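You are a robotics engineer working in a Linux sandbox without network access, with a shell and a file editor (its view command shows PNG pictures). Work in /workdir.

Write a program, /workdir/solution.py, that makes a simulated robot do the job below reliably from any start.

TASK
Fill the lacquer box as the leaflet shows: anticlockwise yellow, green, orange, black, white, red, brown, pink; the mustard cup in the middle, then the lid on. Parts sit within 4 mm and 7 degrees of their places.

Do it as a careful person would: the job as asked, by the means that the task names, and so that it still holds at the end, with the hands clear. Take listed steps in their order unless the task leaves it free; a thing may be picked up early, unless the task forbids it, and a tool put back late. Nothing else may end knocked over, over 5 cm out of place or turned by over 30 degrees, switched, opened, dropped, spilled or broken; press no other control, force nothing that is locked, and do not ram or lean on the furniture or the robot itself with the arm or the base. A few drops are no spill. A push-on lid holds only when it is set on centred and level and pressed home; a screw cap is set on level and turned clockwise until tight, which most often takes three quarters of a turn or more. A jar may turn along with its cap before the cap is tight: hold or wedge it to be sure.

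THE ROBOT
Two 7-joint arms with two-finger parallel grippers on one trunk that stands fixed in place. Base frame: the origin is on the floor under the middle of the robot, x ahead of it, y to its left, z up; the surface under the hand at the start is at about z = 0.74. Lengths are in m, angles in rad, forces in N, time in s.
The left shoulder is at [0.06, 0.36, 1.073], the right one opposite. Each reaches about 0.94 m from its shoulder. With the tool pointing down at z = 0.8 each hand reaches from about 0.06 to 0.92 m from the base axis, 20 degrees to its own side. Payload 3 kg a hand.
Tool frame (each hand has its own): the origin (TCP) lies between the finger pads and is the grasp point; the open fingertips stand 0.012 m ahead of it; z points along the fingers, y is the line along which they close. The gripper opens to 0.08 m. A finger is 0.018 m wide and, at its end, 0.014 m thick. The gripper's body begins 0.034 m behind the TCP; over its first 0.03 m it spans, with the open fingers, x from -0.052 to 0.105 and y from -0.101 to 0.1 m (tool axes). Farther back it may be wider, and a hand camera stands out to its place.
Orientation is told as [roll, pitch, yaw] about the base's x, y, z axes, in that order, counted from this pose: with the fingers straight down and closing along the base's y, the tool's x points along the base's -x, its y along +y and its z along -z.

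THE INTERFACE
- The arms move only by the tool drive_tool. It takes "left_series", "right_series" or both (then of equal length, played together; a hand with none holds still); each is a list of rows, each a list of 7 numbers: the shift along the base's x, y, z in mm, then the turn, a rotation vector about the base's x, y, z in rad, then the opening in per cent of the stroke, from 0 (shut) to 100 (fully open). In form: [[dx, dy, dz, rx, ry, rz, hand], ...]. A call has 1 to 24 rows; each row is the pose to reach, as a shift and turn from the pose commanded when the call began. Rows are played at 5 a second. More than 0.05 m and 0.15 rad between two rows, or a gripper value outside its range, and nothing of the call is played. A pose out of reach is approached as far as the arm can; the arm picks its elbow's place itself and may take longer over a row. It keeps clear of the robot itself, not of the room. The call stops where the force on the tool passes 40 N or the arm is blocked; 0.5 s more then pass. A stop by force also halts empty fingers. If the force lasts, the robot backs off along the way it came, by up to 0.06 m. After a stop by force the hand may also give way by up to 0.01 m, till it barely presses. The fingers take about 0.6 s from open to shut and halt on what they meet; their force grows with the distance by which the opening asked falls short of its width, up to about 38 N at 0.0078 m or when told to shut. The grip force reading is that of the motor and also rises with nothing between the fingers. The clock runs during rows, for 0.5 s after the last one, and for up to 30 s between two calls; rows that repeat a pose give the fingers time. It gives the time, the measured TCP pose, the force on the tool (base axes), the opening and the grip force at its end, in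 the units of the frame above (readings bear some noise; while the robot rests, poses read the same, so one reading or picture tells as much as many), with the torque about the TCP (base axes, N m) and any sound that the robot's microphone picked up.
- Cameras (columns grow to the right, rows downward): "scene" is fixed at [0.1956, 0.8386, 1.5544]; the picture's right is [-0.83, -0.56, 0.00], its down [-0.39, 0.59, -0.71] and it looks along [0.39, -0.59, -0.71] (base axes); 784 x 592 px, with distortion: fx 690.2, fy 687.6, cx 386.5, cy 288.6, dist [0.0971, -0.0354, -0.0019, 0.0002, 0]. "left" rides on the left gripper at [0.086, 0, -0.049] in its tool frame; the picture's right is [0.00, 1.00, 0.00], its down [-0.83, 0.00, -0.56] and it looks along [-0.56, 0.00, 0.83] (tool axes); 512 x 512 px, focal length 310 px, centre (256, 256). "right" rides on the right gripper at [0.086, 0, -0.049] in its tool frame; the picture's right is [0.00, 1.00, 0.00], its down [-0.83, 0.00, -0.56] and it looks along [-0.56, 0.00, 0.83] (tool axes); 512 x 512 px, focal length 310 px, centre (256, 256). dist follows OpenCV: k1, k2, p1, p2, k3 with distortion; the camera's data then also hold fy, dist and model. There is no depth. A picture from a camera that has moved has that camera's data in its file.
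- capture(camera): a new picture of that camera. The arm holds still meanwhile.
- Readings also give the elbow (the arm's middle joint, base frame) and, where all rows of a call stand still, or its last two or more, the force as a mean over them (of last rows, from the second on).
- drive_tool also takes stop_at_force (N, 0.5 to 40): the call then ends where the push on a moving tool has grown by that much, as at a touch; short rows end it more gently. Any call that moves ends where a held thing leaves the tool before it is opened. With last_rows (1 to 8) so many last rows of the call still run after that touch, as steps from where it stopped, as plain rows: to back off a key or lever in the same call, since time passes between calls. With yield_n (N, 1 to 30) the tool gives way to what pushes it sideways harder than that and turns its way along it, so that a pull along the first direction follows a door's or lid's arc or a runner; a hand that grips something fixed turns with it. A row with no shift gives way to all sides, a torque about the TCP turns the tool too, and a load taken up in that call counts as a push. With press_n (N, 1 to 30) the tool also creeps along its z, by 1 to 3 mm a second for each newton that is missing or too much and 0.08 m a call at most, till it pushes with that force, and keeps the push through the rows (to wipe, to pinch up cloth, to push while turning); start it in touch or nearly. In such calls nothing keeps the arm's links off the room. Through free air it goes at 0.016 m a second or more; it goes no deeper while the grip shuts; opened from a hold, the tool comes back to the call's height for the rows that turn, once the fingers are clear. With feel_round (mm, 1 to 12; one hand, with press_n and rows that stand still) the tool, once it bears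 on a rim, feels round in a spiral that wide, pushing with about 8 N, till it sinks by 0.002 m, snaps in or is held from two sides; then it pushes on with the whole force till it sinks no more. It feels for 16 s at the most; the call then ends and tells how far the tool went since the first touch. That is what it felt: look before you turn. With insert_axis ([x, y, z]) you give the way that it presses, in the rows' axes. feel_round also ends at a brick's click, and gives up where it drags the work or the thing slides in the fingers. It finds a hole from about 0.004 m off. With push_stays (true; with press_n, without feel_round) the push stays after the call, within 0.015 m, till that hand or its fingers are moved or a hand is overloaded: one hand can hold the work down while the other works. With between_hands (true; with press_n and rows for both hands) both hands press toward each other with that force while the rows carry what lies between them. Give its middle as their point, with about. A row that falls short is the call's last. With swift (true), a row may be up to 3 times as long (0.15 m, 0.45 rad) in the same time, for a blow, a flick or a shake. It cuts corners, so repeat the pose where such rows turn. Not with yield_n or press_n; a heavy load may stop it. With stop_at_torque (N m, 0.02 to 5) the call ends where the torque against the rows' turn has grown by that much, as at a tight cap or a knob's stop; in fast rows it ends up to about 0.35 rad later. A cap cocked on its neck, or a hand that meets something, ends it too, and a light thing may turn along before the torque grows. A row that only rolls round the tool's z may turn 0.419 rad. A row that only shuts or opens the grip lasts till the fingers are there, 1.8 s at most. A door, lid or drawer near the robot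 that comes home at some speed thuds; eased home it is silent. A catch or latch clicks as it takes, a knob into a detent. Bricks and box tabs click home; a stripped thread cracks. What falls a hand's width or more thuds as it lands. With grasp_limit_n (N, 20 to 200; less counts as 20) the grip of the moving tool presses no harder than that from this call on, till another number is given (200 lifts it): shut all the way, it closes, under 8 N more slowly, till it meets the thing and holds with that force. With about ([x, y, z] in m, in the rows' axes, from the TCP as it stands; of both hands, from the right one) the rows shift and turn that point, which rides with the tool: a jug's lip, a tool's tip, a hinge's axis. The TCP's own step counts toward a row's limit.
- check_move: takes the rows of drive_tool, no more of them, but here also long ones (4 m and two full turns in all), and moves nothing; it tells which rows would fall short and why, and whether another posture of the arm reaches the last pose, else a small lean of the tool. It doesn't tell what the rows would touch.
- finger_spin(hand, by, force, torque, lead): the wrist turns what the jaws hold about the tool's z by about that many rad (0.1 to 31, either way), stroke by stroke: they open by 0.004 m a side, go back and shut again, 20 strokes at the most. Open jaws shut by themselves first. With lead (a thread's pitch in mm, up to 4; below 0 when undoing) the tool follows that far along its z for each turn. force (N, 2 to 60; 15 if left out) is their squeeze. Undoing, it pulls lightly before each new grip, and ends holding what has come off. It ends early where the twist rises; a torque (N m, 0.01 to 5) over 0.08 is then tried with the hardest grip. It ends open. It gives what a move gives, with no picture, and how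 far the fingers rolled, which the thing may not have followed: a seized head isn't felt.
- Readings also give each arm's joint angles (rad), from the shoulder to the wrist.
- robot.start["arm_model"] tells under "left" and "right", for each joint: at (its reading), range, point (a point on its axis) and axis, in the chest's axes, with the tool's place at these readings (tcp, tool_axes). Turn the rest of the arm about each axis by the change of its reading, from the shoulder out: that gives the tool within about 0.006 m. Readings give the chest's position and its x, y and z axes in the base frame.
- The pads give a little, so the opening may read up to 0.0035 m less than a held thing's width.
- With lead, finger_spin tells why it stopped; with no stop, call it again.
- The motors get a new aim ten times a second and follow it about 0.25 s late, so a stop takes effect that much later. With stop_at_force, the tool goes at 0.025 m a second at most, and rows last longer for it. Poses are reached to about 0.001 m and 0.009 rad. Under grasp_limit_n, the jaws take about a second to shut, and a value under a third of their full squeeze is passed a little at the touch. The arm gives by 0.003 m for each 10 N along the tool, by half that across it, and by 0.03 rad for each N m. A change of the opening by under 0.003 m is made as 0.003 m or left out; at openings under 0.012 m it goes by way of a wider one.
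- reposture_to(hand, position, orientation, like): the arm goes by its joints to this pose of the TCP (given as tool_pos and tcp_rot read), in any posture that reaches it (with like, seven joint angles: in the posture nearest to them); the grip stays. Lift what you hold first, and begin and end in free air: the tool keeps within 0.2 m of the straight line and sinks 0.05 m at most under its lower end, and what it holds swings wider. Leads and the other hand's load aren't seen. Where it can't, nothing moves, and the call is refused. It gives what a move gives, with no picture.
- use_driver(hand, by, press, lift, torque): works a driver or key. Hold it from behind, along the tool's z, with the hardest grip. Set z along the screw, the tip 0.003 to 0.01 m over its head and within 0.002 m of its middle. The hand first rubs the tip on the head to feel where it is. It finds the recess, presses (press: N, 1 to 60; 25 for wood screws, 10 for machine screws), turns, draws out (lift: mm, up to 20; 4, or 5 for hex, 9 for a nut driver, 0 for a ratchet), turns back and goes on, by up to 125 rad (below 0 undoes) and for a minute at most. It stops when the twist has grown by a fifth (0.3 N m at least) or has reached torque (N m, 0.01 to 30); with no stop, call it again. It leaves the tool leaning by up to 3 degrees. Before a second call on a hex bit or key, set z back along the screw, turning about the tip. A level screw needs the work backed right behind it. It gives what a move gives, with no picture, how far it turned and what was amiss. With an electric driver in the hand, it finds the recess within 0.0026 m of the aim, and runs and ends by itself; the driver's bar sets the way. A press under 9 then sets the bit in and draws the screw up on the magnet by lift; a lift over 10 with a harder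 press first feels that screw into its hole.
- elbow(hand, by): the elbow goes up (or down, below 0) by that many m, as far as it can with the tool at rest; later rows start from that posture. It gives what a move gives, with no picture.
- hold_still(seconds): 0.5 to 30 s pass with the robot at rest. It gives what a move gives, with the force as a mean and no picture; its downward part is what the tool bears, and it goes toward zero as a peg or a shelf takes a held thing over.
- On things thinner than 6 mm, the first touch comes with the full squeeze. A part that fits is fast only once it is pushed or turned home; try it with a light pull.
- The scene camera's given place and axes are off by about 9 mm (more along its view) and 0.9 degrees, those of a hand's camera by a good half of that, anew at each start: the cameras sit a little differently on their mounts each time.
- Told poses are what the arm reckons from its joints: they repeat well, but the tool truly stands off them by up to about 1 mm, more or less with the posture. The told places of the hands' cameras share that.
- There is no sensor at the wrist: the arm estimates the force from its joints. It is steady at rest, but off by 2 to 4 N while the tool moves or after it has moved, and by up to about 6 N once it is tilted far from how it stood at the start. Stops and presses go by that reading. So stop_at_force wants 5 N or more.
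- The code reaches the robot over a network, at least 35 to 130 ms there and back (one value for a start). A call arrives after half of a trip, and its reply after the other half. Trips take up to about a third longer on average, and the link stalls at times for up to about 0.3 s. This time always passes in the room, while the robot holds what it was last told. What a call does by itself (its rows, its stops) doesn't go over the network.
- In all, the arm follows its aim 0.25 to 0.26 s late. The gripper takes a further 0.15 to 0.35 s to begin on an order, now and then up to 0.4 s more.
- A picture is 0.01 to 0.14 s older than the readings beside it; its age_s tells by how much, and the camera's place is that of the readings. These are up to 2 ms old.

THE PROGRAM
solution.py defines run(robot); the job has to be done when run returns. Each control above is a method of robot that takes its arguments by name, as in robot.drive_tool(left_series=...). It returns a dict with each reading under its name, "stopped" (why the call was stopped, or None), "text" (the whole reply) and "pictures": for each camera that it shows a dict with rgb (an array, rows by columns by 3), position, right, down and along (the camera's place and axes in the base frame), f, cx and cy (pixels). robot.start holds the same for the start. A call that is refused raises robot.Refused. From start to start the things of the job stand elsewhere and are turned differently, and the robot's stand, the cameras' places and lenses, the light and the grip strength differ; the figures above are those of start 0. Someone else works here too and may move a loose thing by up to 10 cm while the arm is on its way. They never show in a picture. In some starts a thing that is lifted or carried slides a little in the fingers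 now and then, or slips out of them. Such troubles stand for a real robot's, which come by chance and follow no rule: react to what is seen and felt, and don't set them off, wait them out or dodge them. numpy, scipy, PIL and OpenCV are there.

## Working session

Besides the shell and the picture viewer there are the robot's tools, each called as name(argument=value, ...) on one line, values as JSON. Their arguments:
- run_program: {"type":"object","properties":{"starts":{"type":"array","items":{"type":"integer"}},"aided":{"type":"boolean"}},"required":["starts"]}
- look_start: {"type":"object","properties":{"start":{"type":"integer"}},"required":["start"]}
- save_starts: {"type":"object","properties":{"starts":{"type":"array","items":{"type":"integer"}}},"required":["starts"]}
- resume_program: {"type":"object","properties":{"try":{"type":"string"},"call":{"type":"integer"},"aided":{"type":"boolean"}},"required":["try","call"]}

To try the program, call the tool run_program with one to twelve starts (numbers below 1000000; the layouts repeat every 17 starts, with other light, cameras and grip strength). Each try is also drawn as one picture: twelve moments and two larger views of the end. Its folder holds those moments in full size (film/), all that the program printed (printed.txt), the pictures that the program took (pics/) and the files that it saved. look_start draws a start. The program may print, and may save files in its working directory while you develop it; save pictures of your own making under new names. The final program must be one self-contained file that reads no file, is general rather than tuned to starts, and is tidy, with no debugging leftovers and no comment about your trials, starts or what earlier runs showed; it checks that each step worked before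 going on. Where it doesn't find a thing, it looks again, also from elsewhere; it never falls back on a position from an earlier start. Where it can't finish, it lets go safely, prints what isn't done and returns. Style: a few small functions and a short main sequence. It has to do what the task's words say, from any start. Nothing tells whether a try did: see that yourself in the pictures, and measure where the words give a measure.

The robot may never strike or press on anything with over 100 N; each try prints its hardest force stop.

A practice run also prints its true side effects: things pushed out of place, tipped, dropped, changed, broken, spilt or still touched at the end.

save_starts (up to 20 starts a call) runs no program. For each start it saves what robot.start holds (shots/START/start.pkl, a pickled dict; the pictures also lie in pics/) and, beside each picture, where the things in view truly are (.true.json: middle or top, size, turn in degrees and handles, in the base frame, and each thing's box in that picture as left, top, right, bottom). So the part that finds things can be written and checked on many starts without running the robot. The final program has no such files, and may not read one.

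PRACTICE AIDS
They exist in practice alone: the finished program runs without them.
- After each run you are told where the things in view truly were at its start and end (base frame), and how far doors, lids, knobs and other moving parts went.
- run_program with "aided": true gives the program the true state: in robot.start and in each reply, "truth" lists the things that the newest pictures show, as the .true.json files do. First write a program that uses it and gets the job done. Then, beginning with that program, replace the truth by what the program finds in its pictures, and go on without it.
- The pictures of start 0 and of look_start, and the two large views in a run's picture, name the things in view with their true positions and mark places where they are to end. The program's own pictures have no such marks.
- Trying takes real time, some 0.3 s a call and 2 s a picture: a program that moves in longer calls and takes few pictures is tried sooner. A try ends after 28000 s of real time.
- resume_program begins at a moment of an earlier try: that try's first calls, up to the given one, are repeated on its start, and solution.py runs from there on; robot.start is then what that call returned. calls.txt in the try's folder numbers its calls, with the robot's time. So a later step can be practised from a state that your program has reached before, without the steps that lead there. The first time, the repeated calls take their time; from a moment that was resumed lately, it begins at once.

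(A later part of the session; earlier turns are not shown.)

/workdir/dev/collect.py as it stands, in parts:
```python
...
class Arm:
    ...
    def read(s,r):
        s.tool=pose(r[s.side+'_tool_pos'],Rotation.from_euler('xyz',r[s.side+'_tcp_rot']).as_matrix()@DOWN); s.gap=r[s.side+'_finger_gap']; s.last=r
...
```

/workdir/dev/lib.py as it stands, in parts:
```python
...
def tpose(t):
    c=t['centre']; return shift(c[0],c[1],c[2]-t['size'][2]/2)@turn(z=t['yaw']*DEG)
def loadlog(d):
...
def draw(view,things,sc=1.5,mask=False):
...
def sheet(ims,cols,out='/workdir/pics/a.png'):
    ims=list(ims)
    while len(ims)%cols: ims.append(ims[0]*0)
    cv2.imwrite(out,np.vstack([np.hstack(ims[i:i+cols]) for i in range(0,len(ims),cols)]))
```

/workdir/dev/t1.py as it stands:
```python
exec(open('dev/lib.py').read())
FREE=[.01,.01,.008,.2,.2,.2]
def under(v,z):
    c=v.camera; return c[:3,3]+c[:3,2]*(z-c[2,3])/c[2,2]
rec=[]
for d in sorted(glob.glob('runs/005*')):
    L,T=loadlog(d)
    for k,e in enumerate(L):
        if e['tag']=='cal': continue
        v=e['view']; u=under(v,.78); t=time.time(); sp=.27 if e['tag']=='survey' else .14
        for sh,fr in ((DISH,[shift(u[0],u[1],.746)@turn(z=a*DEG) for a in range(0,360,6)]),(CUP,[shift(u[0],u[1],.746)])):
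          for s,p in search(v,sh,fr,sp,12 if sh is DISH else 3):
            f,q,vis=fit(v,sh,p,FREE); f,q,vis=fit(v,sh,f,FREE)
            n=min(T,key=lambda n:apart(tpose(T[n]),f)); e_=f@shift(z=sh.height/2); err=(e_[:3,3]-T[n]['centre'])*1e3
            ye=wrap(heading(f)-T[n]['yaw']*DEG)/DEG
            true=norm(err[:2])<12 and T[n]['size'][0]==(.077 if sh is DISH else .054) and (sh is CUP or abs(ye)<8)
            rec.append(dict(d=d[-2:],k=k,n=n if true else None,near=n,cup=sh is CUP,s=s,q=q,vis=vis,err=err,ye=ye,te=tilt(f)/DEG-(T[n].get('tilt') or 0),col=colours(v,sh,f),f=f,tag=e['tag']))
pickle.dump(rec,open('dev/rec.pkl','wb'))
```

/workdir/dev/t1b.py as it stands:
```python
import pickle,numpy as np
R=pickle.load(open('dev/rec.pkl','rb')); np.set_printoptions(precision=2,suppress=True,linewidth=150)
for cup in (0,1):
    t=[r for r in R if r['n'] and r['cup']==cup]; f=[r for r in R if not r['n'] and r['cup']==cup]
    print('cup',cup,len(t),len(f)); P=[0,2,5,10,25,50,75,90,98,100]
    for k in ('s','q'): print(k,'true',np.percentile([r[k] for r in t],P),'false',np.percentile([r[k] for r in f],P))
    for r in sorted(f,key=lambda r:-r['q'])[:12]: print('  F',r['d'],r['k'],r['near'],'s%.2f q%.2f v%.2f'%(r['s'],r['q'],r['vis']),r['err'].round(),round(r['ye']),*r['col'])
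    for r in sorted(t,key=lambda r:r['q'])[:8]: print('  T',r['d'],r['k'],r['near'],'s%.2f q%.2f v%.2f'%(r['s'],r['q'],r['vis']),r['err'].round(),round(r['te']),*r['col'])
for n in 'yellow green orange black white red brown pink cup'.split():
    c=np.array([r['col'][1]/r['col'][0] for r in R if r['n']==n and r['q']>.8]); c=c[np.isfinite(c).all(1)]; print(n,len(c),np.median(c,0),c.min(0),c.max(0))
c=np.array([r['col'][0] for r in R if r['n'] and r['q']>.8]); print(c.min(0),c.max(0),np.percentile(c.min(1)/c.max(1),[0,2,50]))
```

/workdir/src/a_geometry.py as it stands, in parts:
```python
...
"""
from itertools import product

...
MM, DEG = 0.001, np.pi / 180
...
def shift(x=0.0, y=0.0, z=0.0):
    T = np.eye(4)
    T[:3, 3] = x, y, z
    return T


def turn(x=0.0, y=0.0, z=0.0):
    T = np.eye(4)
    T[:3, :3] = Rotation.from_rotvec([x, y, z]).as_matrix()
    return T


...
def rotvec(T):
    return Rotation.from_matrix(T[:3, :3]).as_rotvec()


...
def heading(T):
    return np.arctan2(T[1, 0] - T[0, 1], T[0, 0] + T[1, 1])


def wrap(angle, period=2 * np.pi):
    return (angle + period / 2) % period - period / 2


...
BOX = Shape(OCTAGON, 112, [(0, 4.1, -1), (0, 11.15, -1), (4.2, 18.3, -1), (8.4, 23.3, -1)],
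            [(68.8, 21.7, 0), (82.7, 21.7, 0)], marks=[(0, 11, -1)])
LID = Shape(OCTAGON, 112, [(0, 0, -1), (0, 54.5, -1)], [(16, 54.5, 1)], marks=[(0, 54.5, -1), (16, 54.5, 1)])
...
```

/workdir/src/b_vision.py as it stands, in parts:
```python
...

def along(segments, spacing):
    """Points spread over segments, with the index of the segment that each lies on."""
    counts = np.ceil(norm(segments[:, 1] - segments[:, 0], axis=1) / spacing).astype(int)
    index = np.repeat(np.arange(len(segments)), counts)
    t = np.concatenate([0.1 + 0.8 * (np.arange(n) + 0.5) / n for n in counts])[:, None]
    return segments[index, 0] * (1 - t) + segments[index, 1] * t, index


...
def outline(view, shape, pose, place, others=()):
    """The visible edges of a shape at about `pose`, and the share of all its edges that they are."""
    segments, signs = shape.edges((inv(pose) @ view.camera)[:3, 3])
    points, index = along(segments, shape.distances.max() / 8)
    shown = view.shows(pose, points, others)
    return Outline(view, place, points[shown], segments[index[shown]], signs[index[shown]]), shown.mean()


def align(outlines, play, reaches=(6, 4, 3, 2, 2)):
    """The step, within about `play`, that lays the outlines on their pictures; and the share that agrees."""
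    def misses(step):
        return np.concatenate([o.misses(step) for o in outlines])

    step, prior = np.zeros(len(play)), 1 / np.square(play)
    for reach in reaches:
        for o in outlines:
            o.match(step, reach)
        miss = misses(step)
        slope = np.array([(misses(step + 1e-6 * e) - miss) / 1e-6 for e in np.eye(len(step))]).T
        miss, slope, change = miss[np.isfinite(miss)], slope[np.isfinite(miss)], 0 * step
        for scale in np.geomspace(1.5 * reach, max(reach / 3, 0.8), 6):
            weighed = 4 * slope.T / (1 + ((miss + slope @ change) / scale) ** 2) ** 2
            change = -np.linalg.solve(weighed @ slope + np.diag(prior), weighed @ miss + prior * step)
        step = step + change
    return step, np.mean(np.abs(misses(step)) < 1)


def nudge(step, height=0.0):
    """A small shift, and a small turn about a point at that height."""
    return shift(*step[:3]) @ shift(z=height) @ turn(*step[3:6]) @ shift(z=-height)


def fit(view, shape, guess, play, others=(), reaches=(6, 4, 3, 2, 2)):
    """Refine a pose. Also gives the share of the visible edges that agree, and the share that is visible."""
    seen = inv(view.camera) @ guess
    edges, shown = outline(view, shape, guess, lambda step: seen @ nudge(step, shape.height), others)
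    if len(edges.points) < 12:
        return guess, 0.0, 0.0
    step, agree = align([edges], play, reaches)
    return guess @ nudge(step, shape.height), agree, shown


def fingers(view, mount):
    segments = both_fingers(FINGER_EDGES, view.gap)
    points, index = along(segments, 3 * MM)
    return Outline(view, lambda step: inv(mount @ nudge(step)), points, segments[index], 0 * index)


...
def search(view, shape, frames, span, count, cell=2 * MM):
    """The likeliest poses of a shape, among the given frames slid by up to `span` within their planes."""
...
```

View /workdir/pics/a.png

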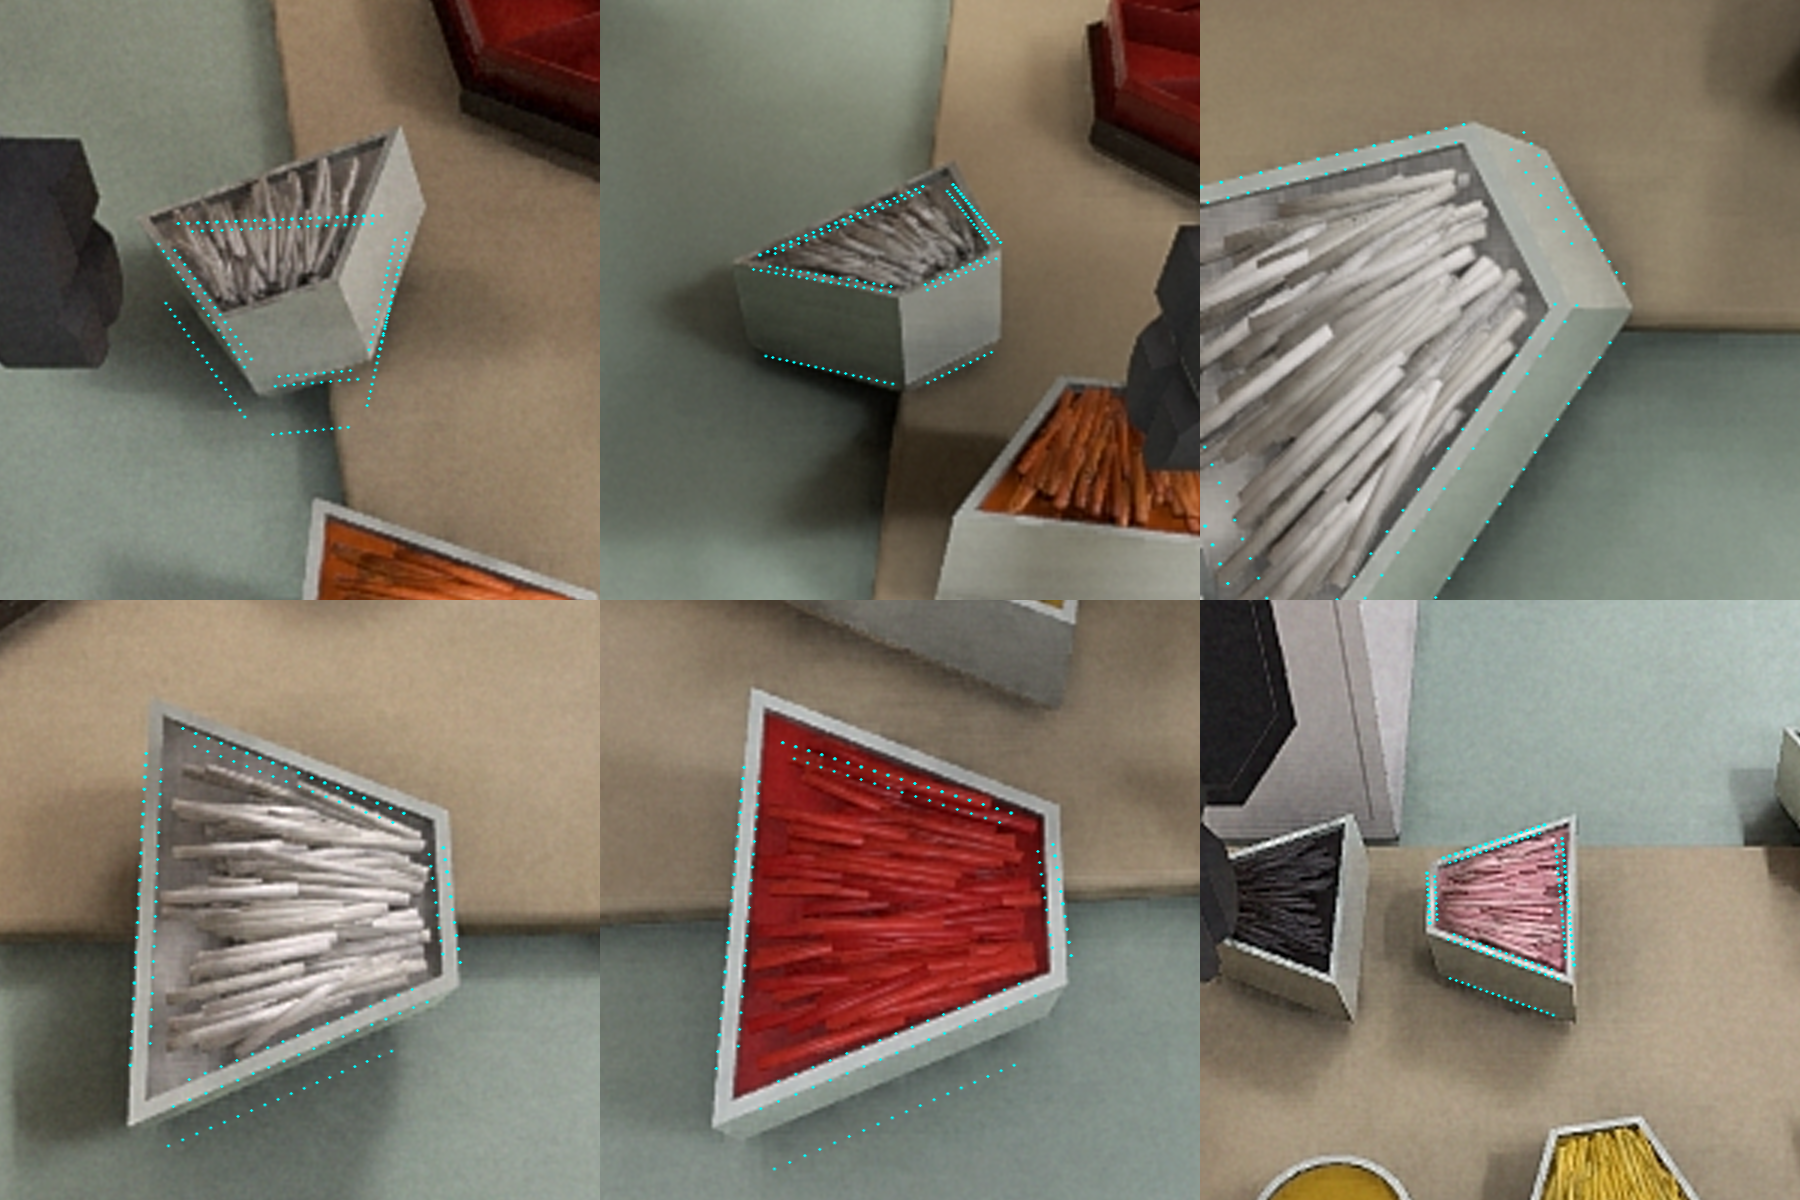

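```bash
cd /workdir; python3 - <<'E'
s=open('/workdir/src/b_vision.py').read()
a=s.index('def fit('); b=s.index('def fingers(')
s=s[:a]+'''def fit(view, shape, guess, play, others=(), tries=8):
    """Refine a pose, by about `play` along and round each of its axes."""
    best, random = Fit(guess, 0.0, 0.0), np.random.default_rng(0)
    scale = view.lens[0, 0] / norm((inv(view.camera) @ guess)[:3, 3])
    widest = np.clip(max(play[:3]) * scale, 4, 16)
    for k in range(tries):
        start = best.pose if k < 2 else guess @ nudge(random.normal(0, 0.5, 6) * play, shape.height)
        edges, shown = outline(view, shape, start, lambda step: inv(view.camera) @ guess @ nudge(step, shape.height), others)
        if len(edges.points) >= 12:
            off = shift(z=-shape.height) @ inv(guess) @ start @ shift(z=shape.height)
            step, agree = align([edges], play, np.geomspace(widest, 2, 6), np.r_[off[:3, 3], rotvec(off)])
            if agree >= best.agree or k == 1:
                best = Fit(guess @ nudge(step, shape.height), agree, shown)
        if k and best.agree > 0.95:
            break
    return best


'''+s[b:]
s=s.replace("def align(outlines, play, reaches=(6, 4, 3, 2, 2)):","def align(outlines, play, reaches=(6, 4, 3, 2, 2), start=0.0):").replace("step, prior = np.zeros(len(play)),","step, prior = start + np.zeros(len(play)),")
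s=s.replace("def along(","Fit = namedtuple(\"Fit\", \"pose agree shown\")\n\n\ndef along(",1)
open('/workdir/src/b_vision.py','w').write(s)
s=open('/workdir/src/a_geometry.py').read()
s=s.replace("from itertools","from collections import namedtuple\nfrom itertools")
open('/workdir/src/a_geometry.py','w').write(s)
E
sed -i 's/f,q,vis=fit(v,sh,p,FREE); f,q,vis=fit(v,sh,f,FREE)/f,q,vis=fit(v,sh,p,FREE)/; s/FREE=\[.01,.01,.008,.2,.2,.2\]/FREE=[.008,.008,.006,.2,.2,.1]/' dev/t1.py
(time python3 dev/t1.py; python3 dev/t1b.py | cut -c1-130) > /tmp/o1 2>&1 &
cat > dev/t4.py <<'E'
exec(open('dev/lib.py').read())
np.set_printoptions(precision=2,suppress=True,linewidth=150)
def under(v,z):
    c=v.camera; return c[:3,3]+c[:3,2]*(z-c[2,3])/c[2,2]
LEVEL=[.008,.008,.003,.01,.01,.08]; ims=[]
for d in sorted(glob.glob('runs/005*')):
    L,T=loadlog(d)
    for k in (2,3,4):
        v=L[k]['view']; u=under(v,.78); t=time.time(); o=[]; th=[]
        for n,sh in (('box',BOX),('lid',LID)):
          for s,p in search(v,sh,[shift(u[0],u[1],.749)@turn(z=a*DEG) for a in range(0,45,3)],.3,3,3*MM):
            f,q,vis=fit(v,sh,p,LEVEL); err=(f[:3,3]-tpose(T[n])[:3,3])*1e3
            if norm(err)<15: o.append(f"{n} s{s:.2f} q{q:.2f} v{vis:.2f} {err.round(1)} {wrap(heading(f)-T[n]['yaw']*DEG,45*DEG)/DEG:.1f}"); th.append((sh,f))
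            elif q>.45: o.append(f"F{n} s{s:.2f} q{q:.2f} v{vis:.2f}")
        print(d[-2:],k,'%.1f'%(time.time()-t),' | '.join(o))
        if k==3: ims.append(draw(v,th,1))
sheet(ims,4)
E
python3 dev/t4.py; wait; cat /tmp/o1 | grep -v '^  T.*cup'
```

```text
20 2 0.5 box s0.89 q1.00 v1.00 [ 0.5 -0.1 -1.4] -0.1 | Flid s0.37 q0.66 v1.00 | lid s0.26 q0.97 v0.36 [ 0.3  0.2 -0.4] -0.3
20 3 0.4 box s0.72 q0.99 v0.90 [ 0.4 -1.5 -2.5] -0.1 | lid s0.62 q0.83 v1.00 [ 0.2 -0.2 -0.6] -0.1 | Flid s0.36 q0.60 v0.70 | Flid s0.28 q0.48 v0.82
20 4 0.4 box s0.55 q0.99 v0.78 [-0.3 -0.2 -0.3] -0.1 | Flid s0.28 q0.64 v0.51
21 2 0.4 box s0.87 q0.88 v0.99 [ 2.  -1.4 -1. ] -0.4 | Fbox s0.28 q0.85 v0.27 | Flid s0.38 q0.50 v0.99 | Flid s0.32 q0.51 v1.00
21 3 0.4 box s0.72 q0.97 v0.82 [ 0.8 -2.  -0.4] -0.0 | Fbox s0.46 q0.46 v1.00 | lid s0.66 q0.88 v1.00 [ 1.3 -1.3  0. ] -0.2 | Flid s0.40 q0.62 v0.83
21 4 0.4 box s0.64 q0.80 v0.90 [ 6.8  2.1 -4.7] -0.0 | Fbox s0.34 q0.47 v0.97 | Fbox s0.29 q0.47 v1.00 | Flid s0.34 q0.59 v0.76
22 2 0.4 box s0.91 q0.96 v1.00 [-0.2  0.4  0. ] -0.1 | lid s0.39 q0.94 v0.62 [0.8 0.5 0.5] -0.2 | Flid s0.38 q0.55 v1.00 | Flid s0.34 q0.50 v1.00
22 3 0.4 lid s0.58 q0.88 v1.00 [-0.3  0.7  0.1] -0.2 | Flid s0.29 q0.57 v1.00
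22 4 0.5 box s0.71 q0.89 v0.89 [0.4 0.1 0.2] -0.2 | Fbox s0.34 q0.58 v1.00 | Flid s0.32 q0.51 v0.68 | Flid s0.27 q0.51 v0.72
23 2 0.7 box s0.88 q0.91 v1.00 [ 1.5  1.  -2.8] -0.1 | Flid s0.36 q0.49 v1.00
23 3 0.6 box s0.75 q0.95 v0.91 [ 0.6 -0.6 -3.3] -0.2 | lid s0.61 q0.71 v0.99 [-0.6  0.6 -0.5] 0.1 | Flid s0.36 q0.60 v0.85
23 4 0.6 box s0.59 q0.94 v0.83 [-0.6 -0.3 -0.1] 0.0 | Flid s0.30 q0.58 v0.60
28 2 0.6 box s0.85 q1.00 v0.98 [ 2.2  0.8 -0.4] -0.1 | Flid s0.35 q0.47 v0.91 | Flid s0.27 q0.50 v0.96
28 3 0.6 box s0.75 q0.97 v0.91 [ 1.5 -0.7 -1.8] -0.1 | lid s0.55 q0.89 v0.87 [1.2 0.5 0.3] 0.1 | Flid s0.34 q0.56 v0.84 | Flid s0.25 q0.50 v0.83
28 4 0.7 box s0.62 q0.88 v0.84 [ 2.8  1.7 -0.8] 0.2 | Flid s0.29 q0.58 v0.62
31 2 0.6 box s0.89 q0.99 v1.00 [ 1.8 -1.2 -1.8] 0.1 | lid s0.44 q0.91 v0.64 [ 1.3 -0.6 -0.2] -0.2 | Flid s0.38 q0.55 v1.00
31 3 0.6 box s0.43 q1.00 v0.46 [ 2.5 -2.8 -2.9] -0.2 | lid s0.60 q0.70 v1.00 [ 1.7 -1.  -0.8] 0.0 | Flid s0.31 q0.56 v0.46
31 4 0.6 box s0.77 q0.98 v0.93 [ 1.5 -0.7 -0.8] 0.2 | Fbox s0.35 q0.51 v1.00
36 2 0.7 box s0.81 q0.90 v0.96 [ 2.7  2.1 -2.9] -0.3
36 3 0.7 box s0.66 q0.94 v0.84 [ 2.4  0.4 -3.2] 0.0 | lid s0.57 q0.78 v0.88 [ 0.8  1.6 -0.3] 0.1 | Flid s0.36 q0.45 v0.83
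36 4 0.7 box s0.62 q0.86 v0.84 [ 0.5  1.3 -0.2] -0.0 | Fbox s0.27 q0.50 v0.65 | Flid s0.30 q0.52 v0.72
47 2 0.7 box s0.89 q0.98 v1.00 [-1.6  2.4 -2.8] 0.4 | Flid s0.35 q0.48 v1.00
47 3 0.7 box s0.70 q0.91 v0.89 [-1.  -0.7 -5. ] 0.2 | lid s0.59 q0.61 v1.00 [-3.   2.6 -1.2] 0.4 | Flid s0.34 q0.53 v0.71
47 4 0.7 box s0.54 q0.95 v0.79 [-3.   1.9 -0.9] 0.6 | Flid s0.27 q0.47 v0.51

real	3m0.874s
user	2m59.123s
sys	0m0.241s
cup 0 299 829
s true [0.26 0.34 0.39 0.43 0.57 0.71 0.81 0.84 0.87 0.89] false [0.2  0.23 0.26 0.28 0.31 0.35 0.38 0.42 0.48 0.52]
q true [0.43 0.82 0.9  0.93 0.97 1.   1.   1.   1.   1.  ] false [0.14 0.24 0.28 0.32 0.4  0.49 0.62 0.77 0.85 0.99]
  F 31 8 red s0.40 q0.99 v0.59 [  2. -12. -19.] 0 [0.94 0.94 0.93] [0.7  0.37 0.36]
  F 21 12 red s0.27 q0.97 v0.36 [-4. -1.  1.] -112 [0.89 0.89 0.89] [0.72 0.41 0.4 ]
  F 20 3 box s0.42 q0.90 v1.00 [58.  7.  8.] 177 [0.64 0.34 0.32] [0.65 0.31 0.27]
  F 28 3 box s0.38 q0.89 v1.00 [35. 64. 28.] -137 [0.59 0.35 0.31] [0.58 0.28 0.24]
  F 21 3 box s0.38 q0.89 v1.00 [-55.  49.   5.] -44 [0.71 0.43 0.41] [0.68 0.39 0.38]
  F 21 4 box s0.38 q0.88 v1.00 [  6. -79. -19.] 89 [0.62 0.35 0.31] [0.67 0.33 0.29]
  F 21 7 red s0.38 q0.88 v0.67 [ 5. -2. -5.] 110 [0.89 0.88 0.88] [0.71 0.39 0.38]
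  F 21 3 box s0.36 q0.88 v1.00 [ -2.  73. -11.] -91 [0.67 0.41 0.39] [0.69 0.41 0.4 ]
  F 21 4 box s0.46 q0.87 v1.00 [-78.  -6.  -7.] -2 [0.58 0.25 0.22] [0.65 0.29 0.23]
  F 21 13 yellow s0.38 q0.87 v0.61 [-3.  0.  3.] 112 [0.85 0.85 0.85] [0.77 0.7  0.46]
  F 22 2 box s0.41 q0.86 v1.00 [-76.   7.  24.] 0 [0.61 0.31 0.27] [0.62 0.29 0.25]
  F 22 8 box s0.41 q0.85 v1.00 [ -2. -68. -13.] 90 [0.53 0.21 0.18] [0.64 0.28 0.25]
  T 21 15 white s0.26 q0.43 v0.75 [ -0.   8. -13.] 35 [0.71 0.7  0.68] [0.74 0.74 0.72]
  T 22 11 white s0.34 q0.51 v1.00 [  6.  -6. -13.] 2 [0.72 0.71 0.69] [0.71 0.71 0.68]
  T 22 10 black s0.33 q0.59 v0.75 [ -9.   3. -14.] 1 [0.56 0.54 0.49] [0.53 0.5  0.46]
  T 47 4 green s0.64 q0.74 v1.00 [ 1.  2. -2.] 1 [0.92 0.94 0.93] [0.59 0.72 0.55]
  T 28 8 black s0.41 q0.81 v0.51 [-3. -0.  4.] 1 [0.73 0.73 0.7 ] [0.37 0.33 0.31]
  T 22 11 white s0.32 q0.81 v1.00 [-1.  7. -8.] 0 [0.68 0.66 0.64] [0.69 0.67 0.64]
  T 23 10 green s0.46 q0.82 v1.00 [-2.  1.  2.] 6 [0.83 0.83 0.82] [0.52 0.65 0.46]
  T 36 10 pink s0.56 q0.82 v1.00 [ 5. -2. -4.] 3 [0.86 0.81 0.79] [0.85 0.69 0.68]
cup 1 44 237
s true [0.5  0.54 0.6  0.69 0.77 0.8  0.82 0.83 0.84 0.85] false [0.2  0.26 0.3  0.33 0.38 0.53 0.59 0.6  0.63 0.64]
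q true [0.9  0.9  0.91 0.94 0.96 0.98 1.   1.   1.   1.  ] false [0.15 0.25 0.33 0.38 0.45 0.52 0.58 0.63 0.68 0.77]
  F 23 7 orange s0.60 q0.77 v1.00 [ 11.  11. -27.] -1 [0.83 0.67 0.51] [0.83 0.57 0.35]
  F 22 4 pink s0.50 q0.74 v1.00 [210.  70.   5.] 165 [0.77 0.72 0.7 ] [0.69 0.65 0.63]
  F 21 16 box s0.41 q0.71 v1.00 [  3. -47.   8.] 89 [0.5  0.17 0.14] [0.45 0.14 0.11]
  F 22 4 black s0.64 q0.70 v1.00 [  9.  -9. -15.] 0 [0.83 0.81 0.79] [0.46 0.42 0.42]
  F 36 14 box s0.41 q0.68 v1.00 [ -4. -49.   8.] 91 [0.48 0.19 0.15] [0.43 0.12 0.08]
  F 23 7 brown s0.57 q0.68 v1.00 [-25. -10.  31.] 174 [0.6  0.48 0.42] [0.58 0.45 0.39]
  F 23 9 yellow s0.57 q0.67 v1.00 [  3.  11. -21.] 77 [0.81 0.76 0.52] [0.81 0.73 0.43]
  F 28 2 yellow s0.54 q0.67 v1.00 [ 22. -24. -46.] 6 [0.81 0.76 0.54] [0.85 0.75 0.42]
  F 31 12 box s0.37 q0.66 v1.00 [-47. -48.  13.] 83 [0.65 0.34 0.32] [0.54 0.2  0.17]
  F 21 7 orange s0.56 q0.65 v1.00 [ 11.  -5. -15.] 114 [0.78 0.66 0.63] [0.78 0.54 0.35]
  F 31 10 pink s0.47 q0.65 v1.00 [ 15.  -1. -18.] 165 [0.82 0.73 0.72] [0.8  0.67 0.68]
  F 47 11 brown s0.62 q0.65 v1.00 [  9.  -8. -13.] -6 [0.95 0.95 0.95] [0.7  0.59 0.53]
yellow 54 [0.96 0.85 0.51] [0.79 0.71 0.45] [1.03 0.96 0.6 ]
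green 21 [0.58 0.74 0.51] [0.49 0.6  0.44] [0.66 0.8  0.59]
orange 40 [0.92 0.64 0.42] [0.82 0.58 0.38] [0.97 0.67 0.46]
black 43 [0.48 0.45 0.45] [0.42 0.38 0.38] [0.55 0.53 0.55]
white 38 [0.94 0.92 0.92] [0.89 0.87 0.87] [1.03 1.01 1.01]
red 32 [0.84 0.45 0.43] [0.76 0.4  0.38] [0.89 0.49 0.5 ]
brown 32 [0.67 0.53 0.46] [0.62 0.47 0.4 ] [0.7  0.59 0.55]
pink 34 [0.96 0.81 0.83] [0.83 0.71 0.7 ] [1.03 0.87 0.89]
cup 44 [0.91 0.8  0.43] [0.88 0.76 0.37] [0.98 0.85 0.57]
[0.68 0.66 0.64] [1.02 1.02 1.02] [0.87 0.91 0.98]
```

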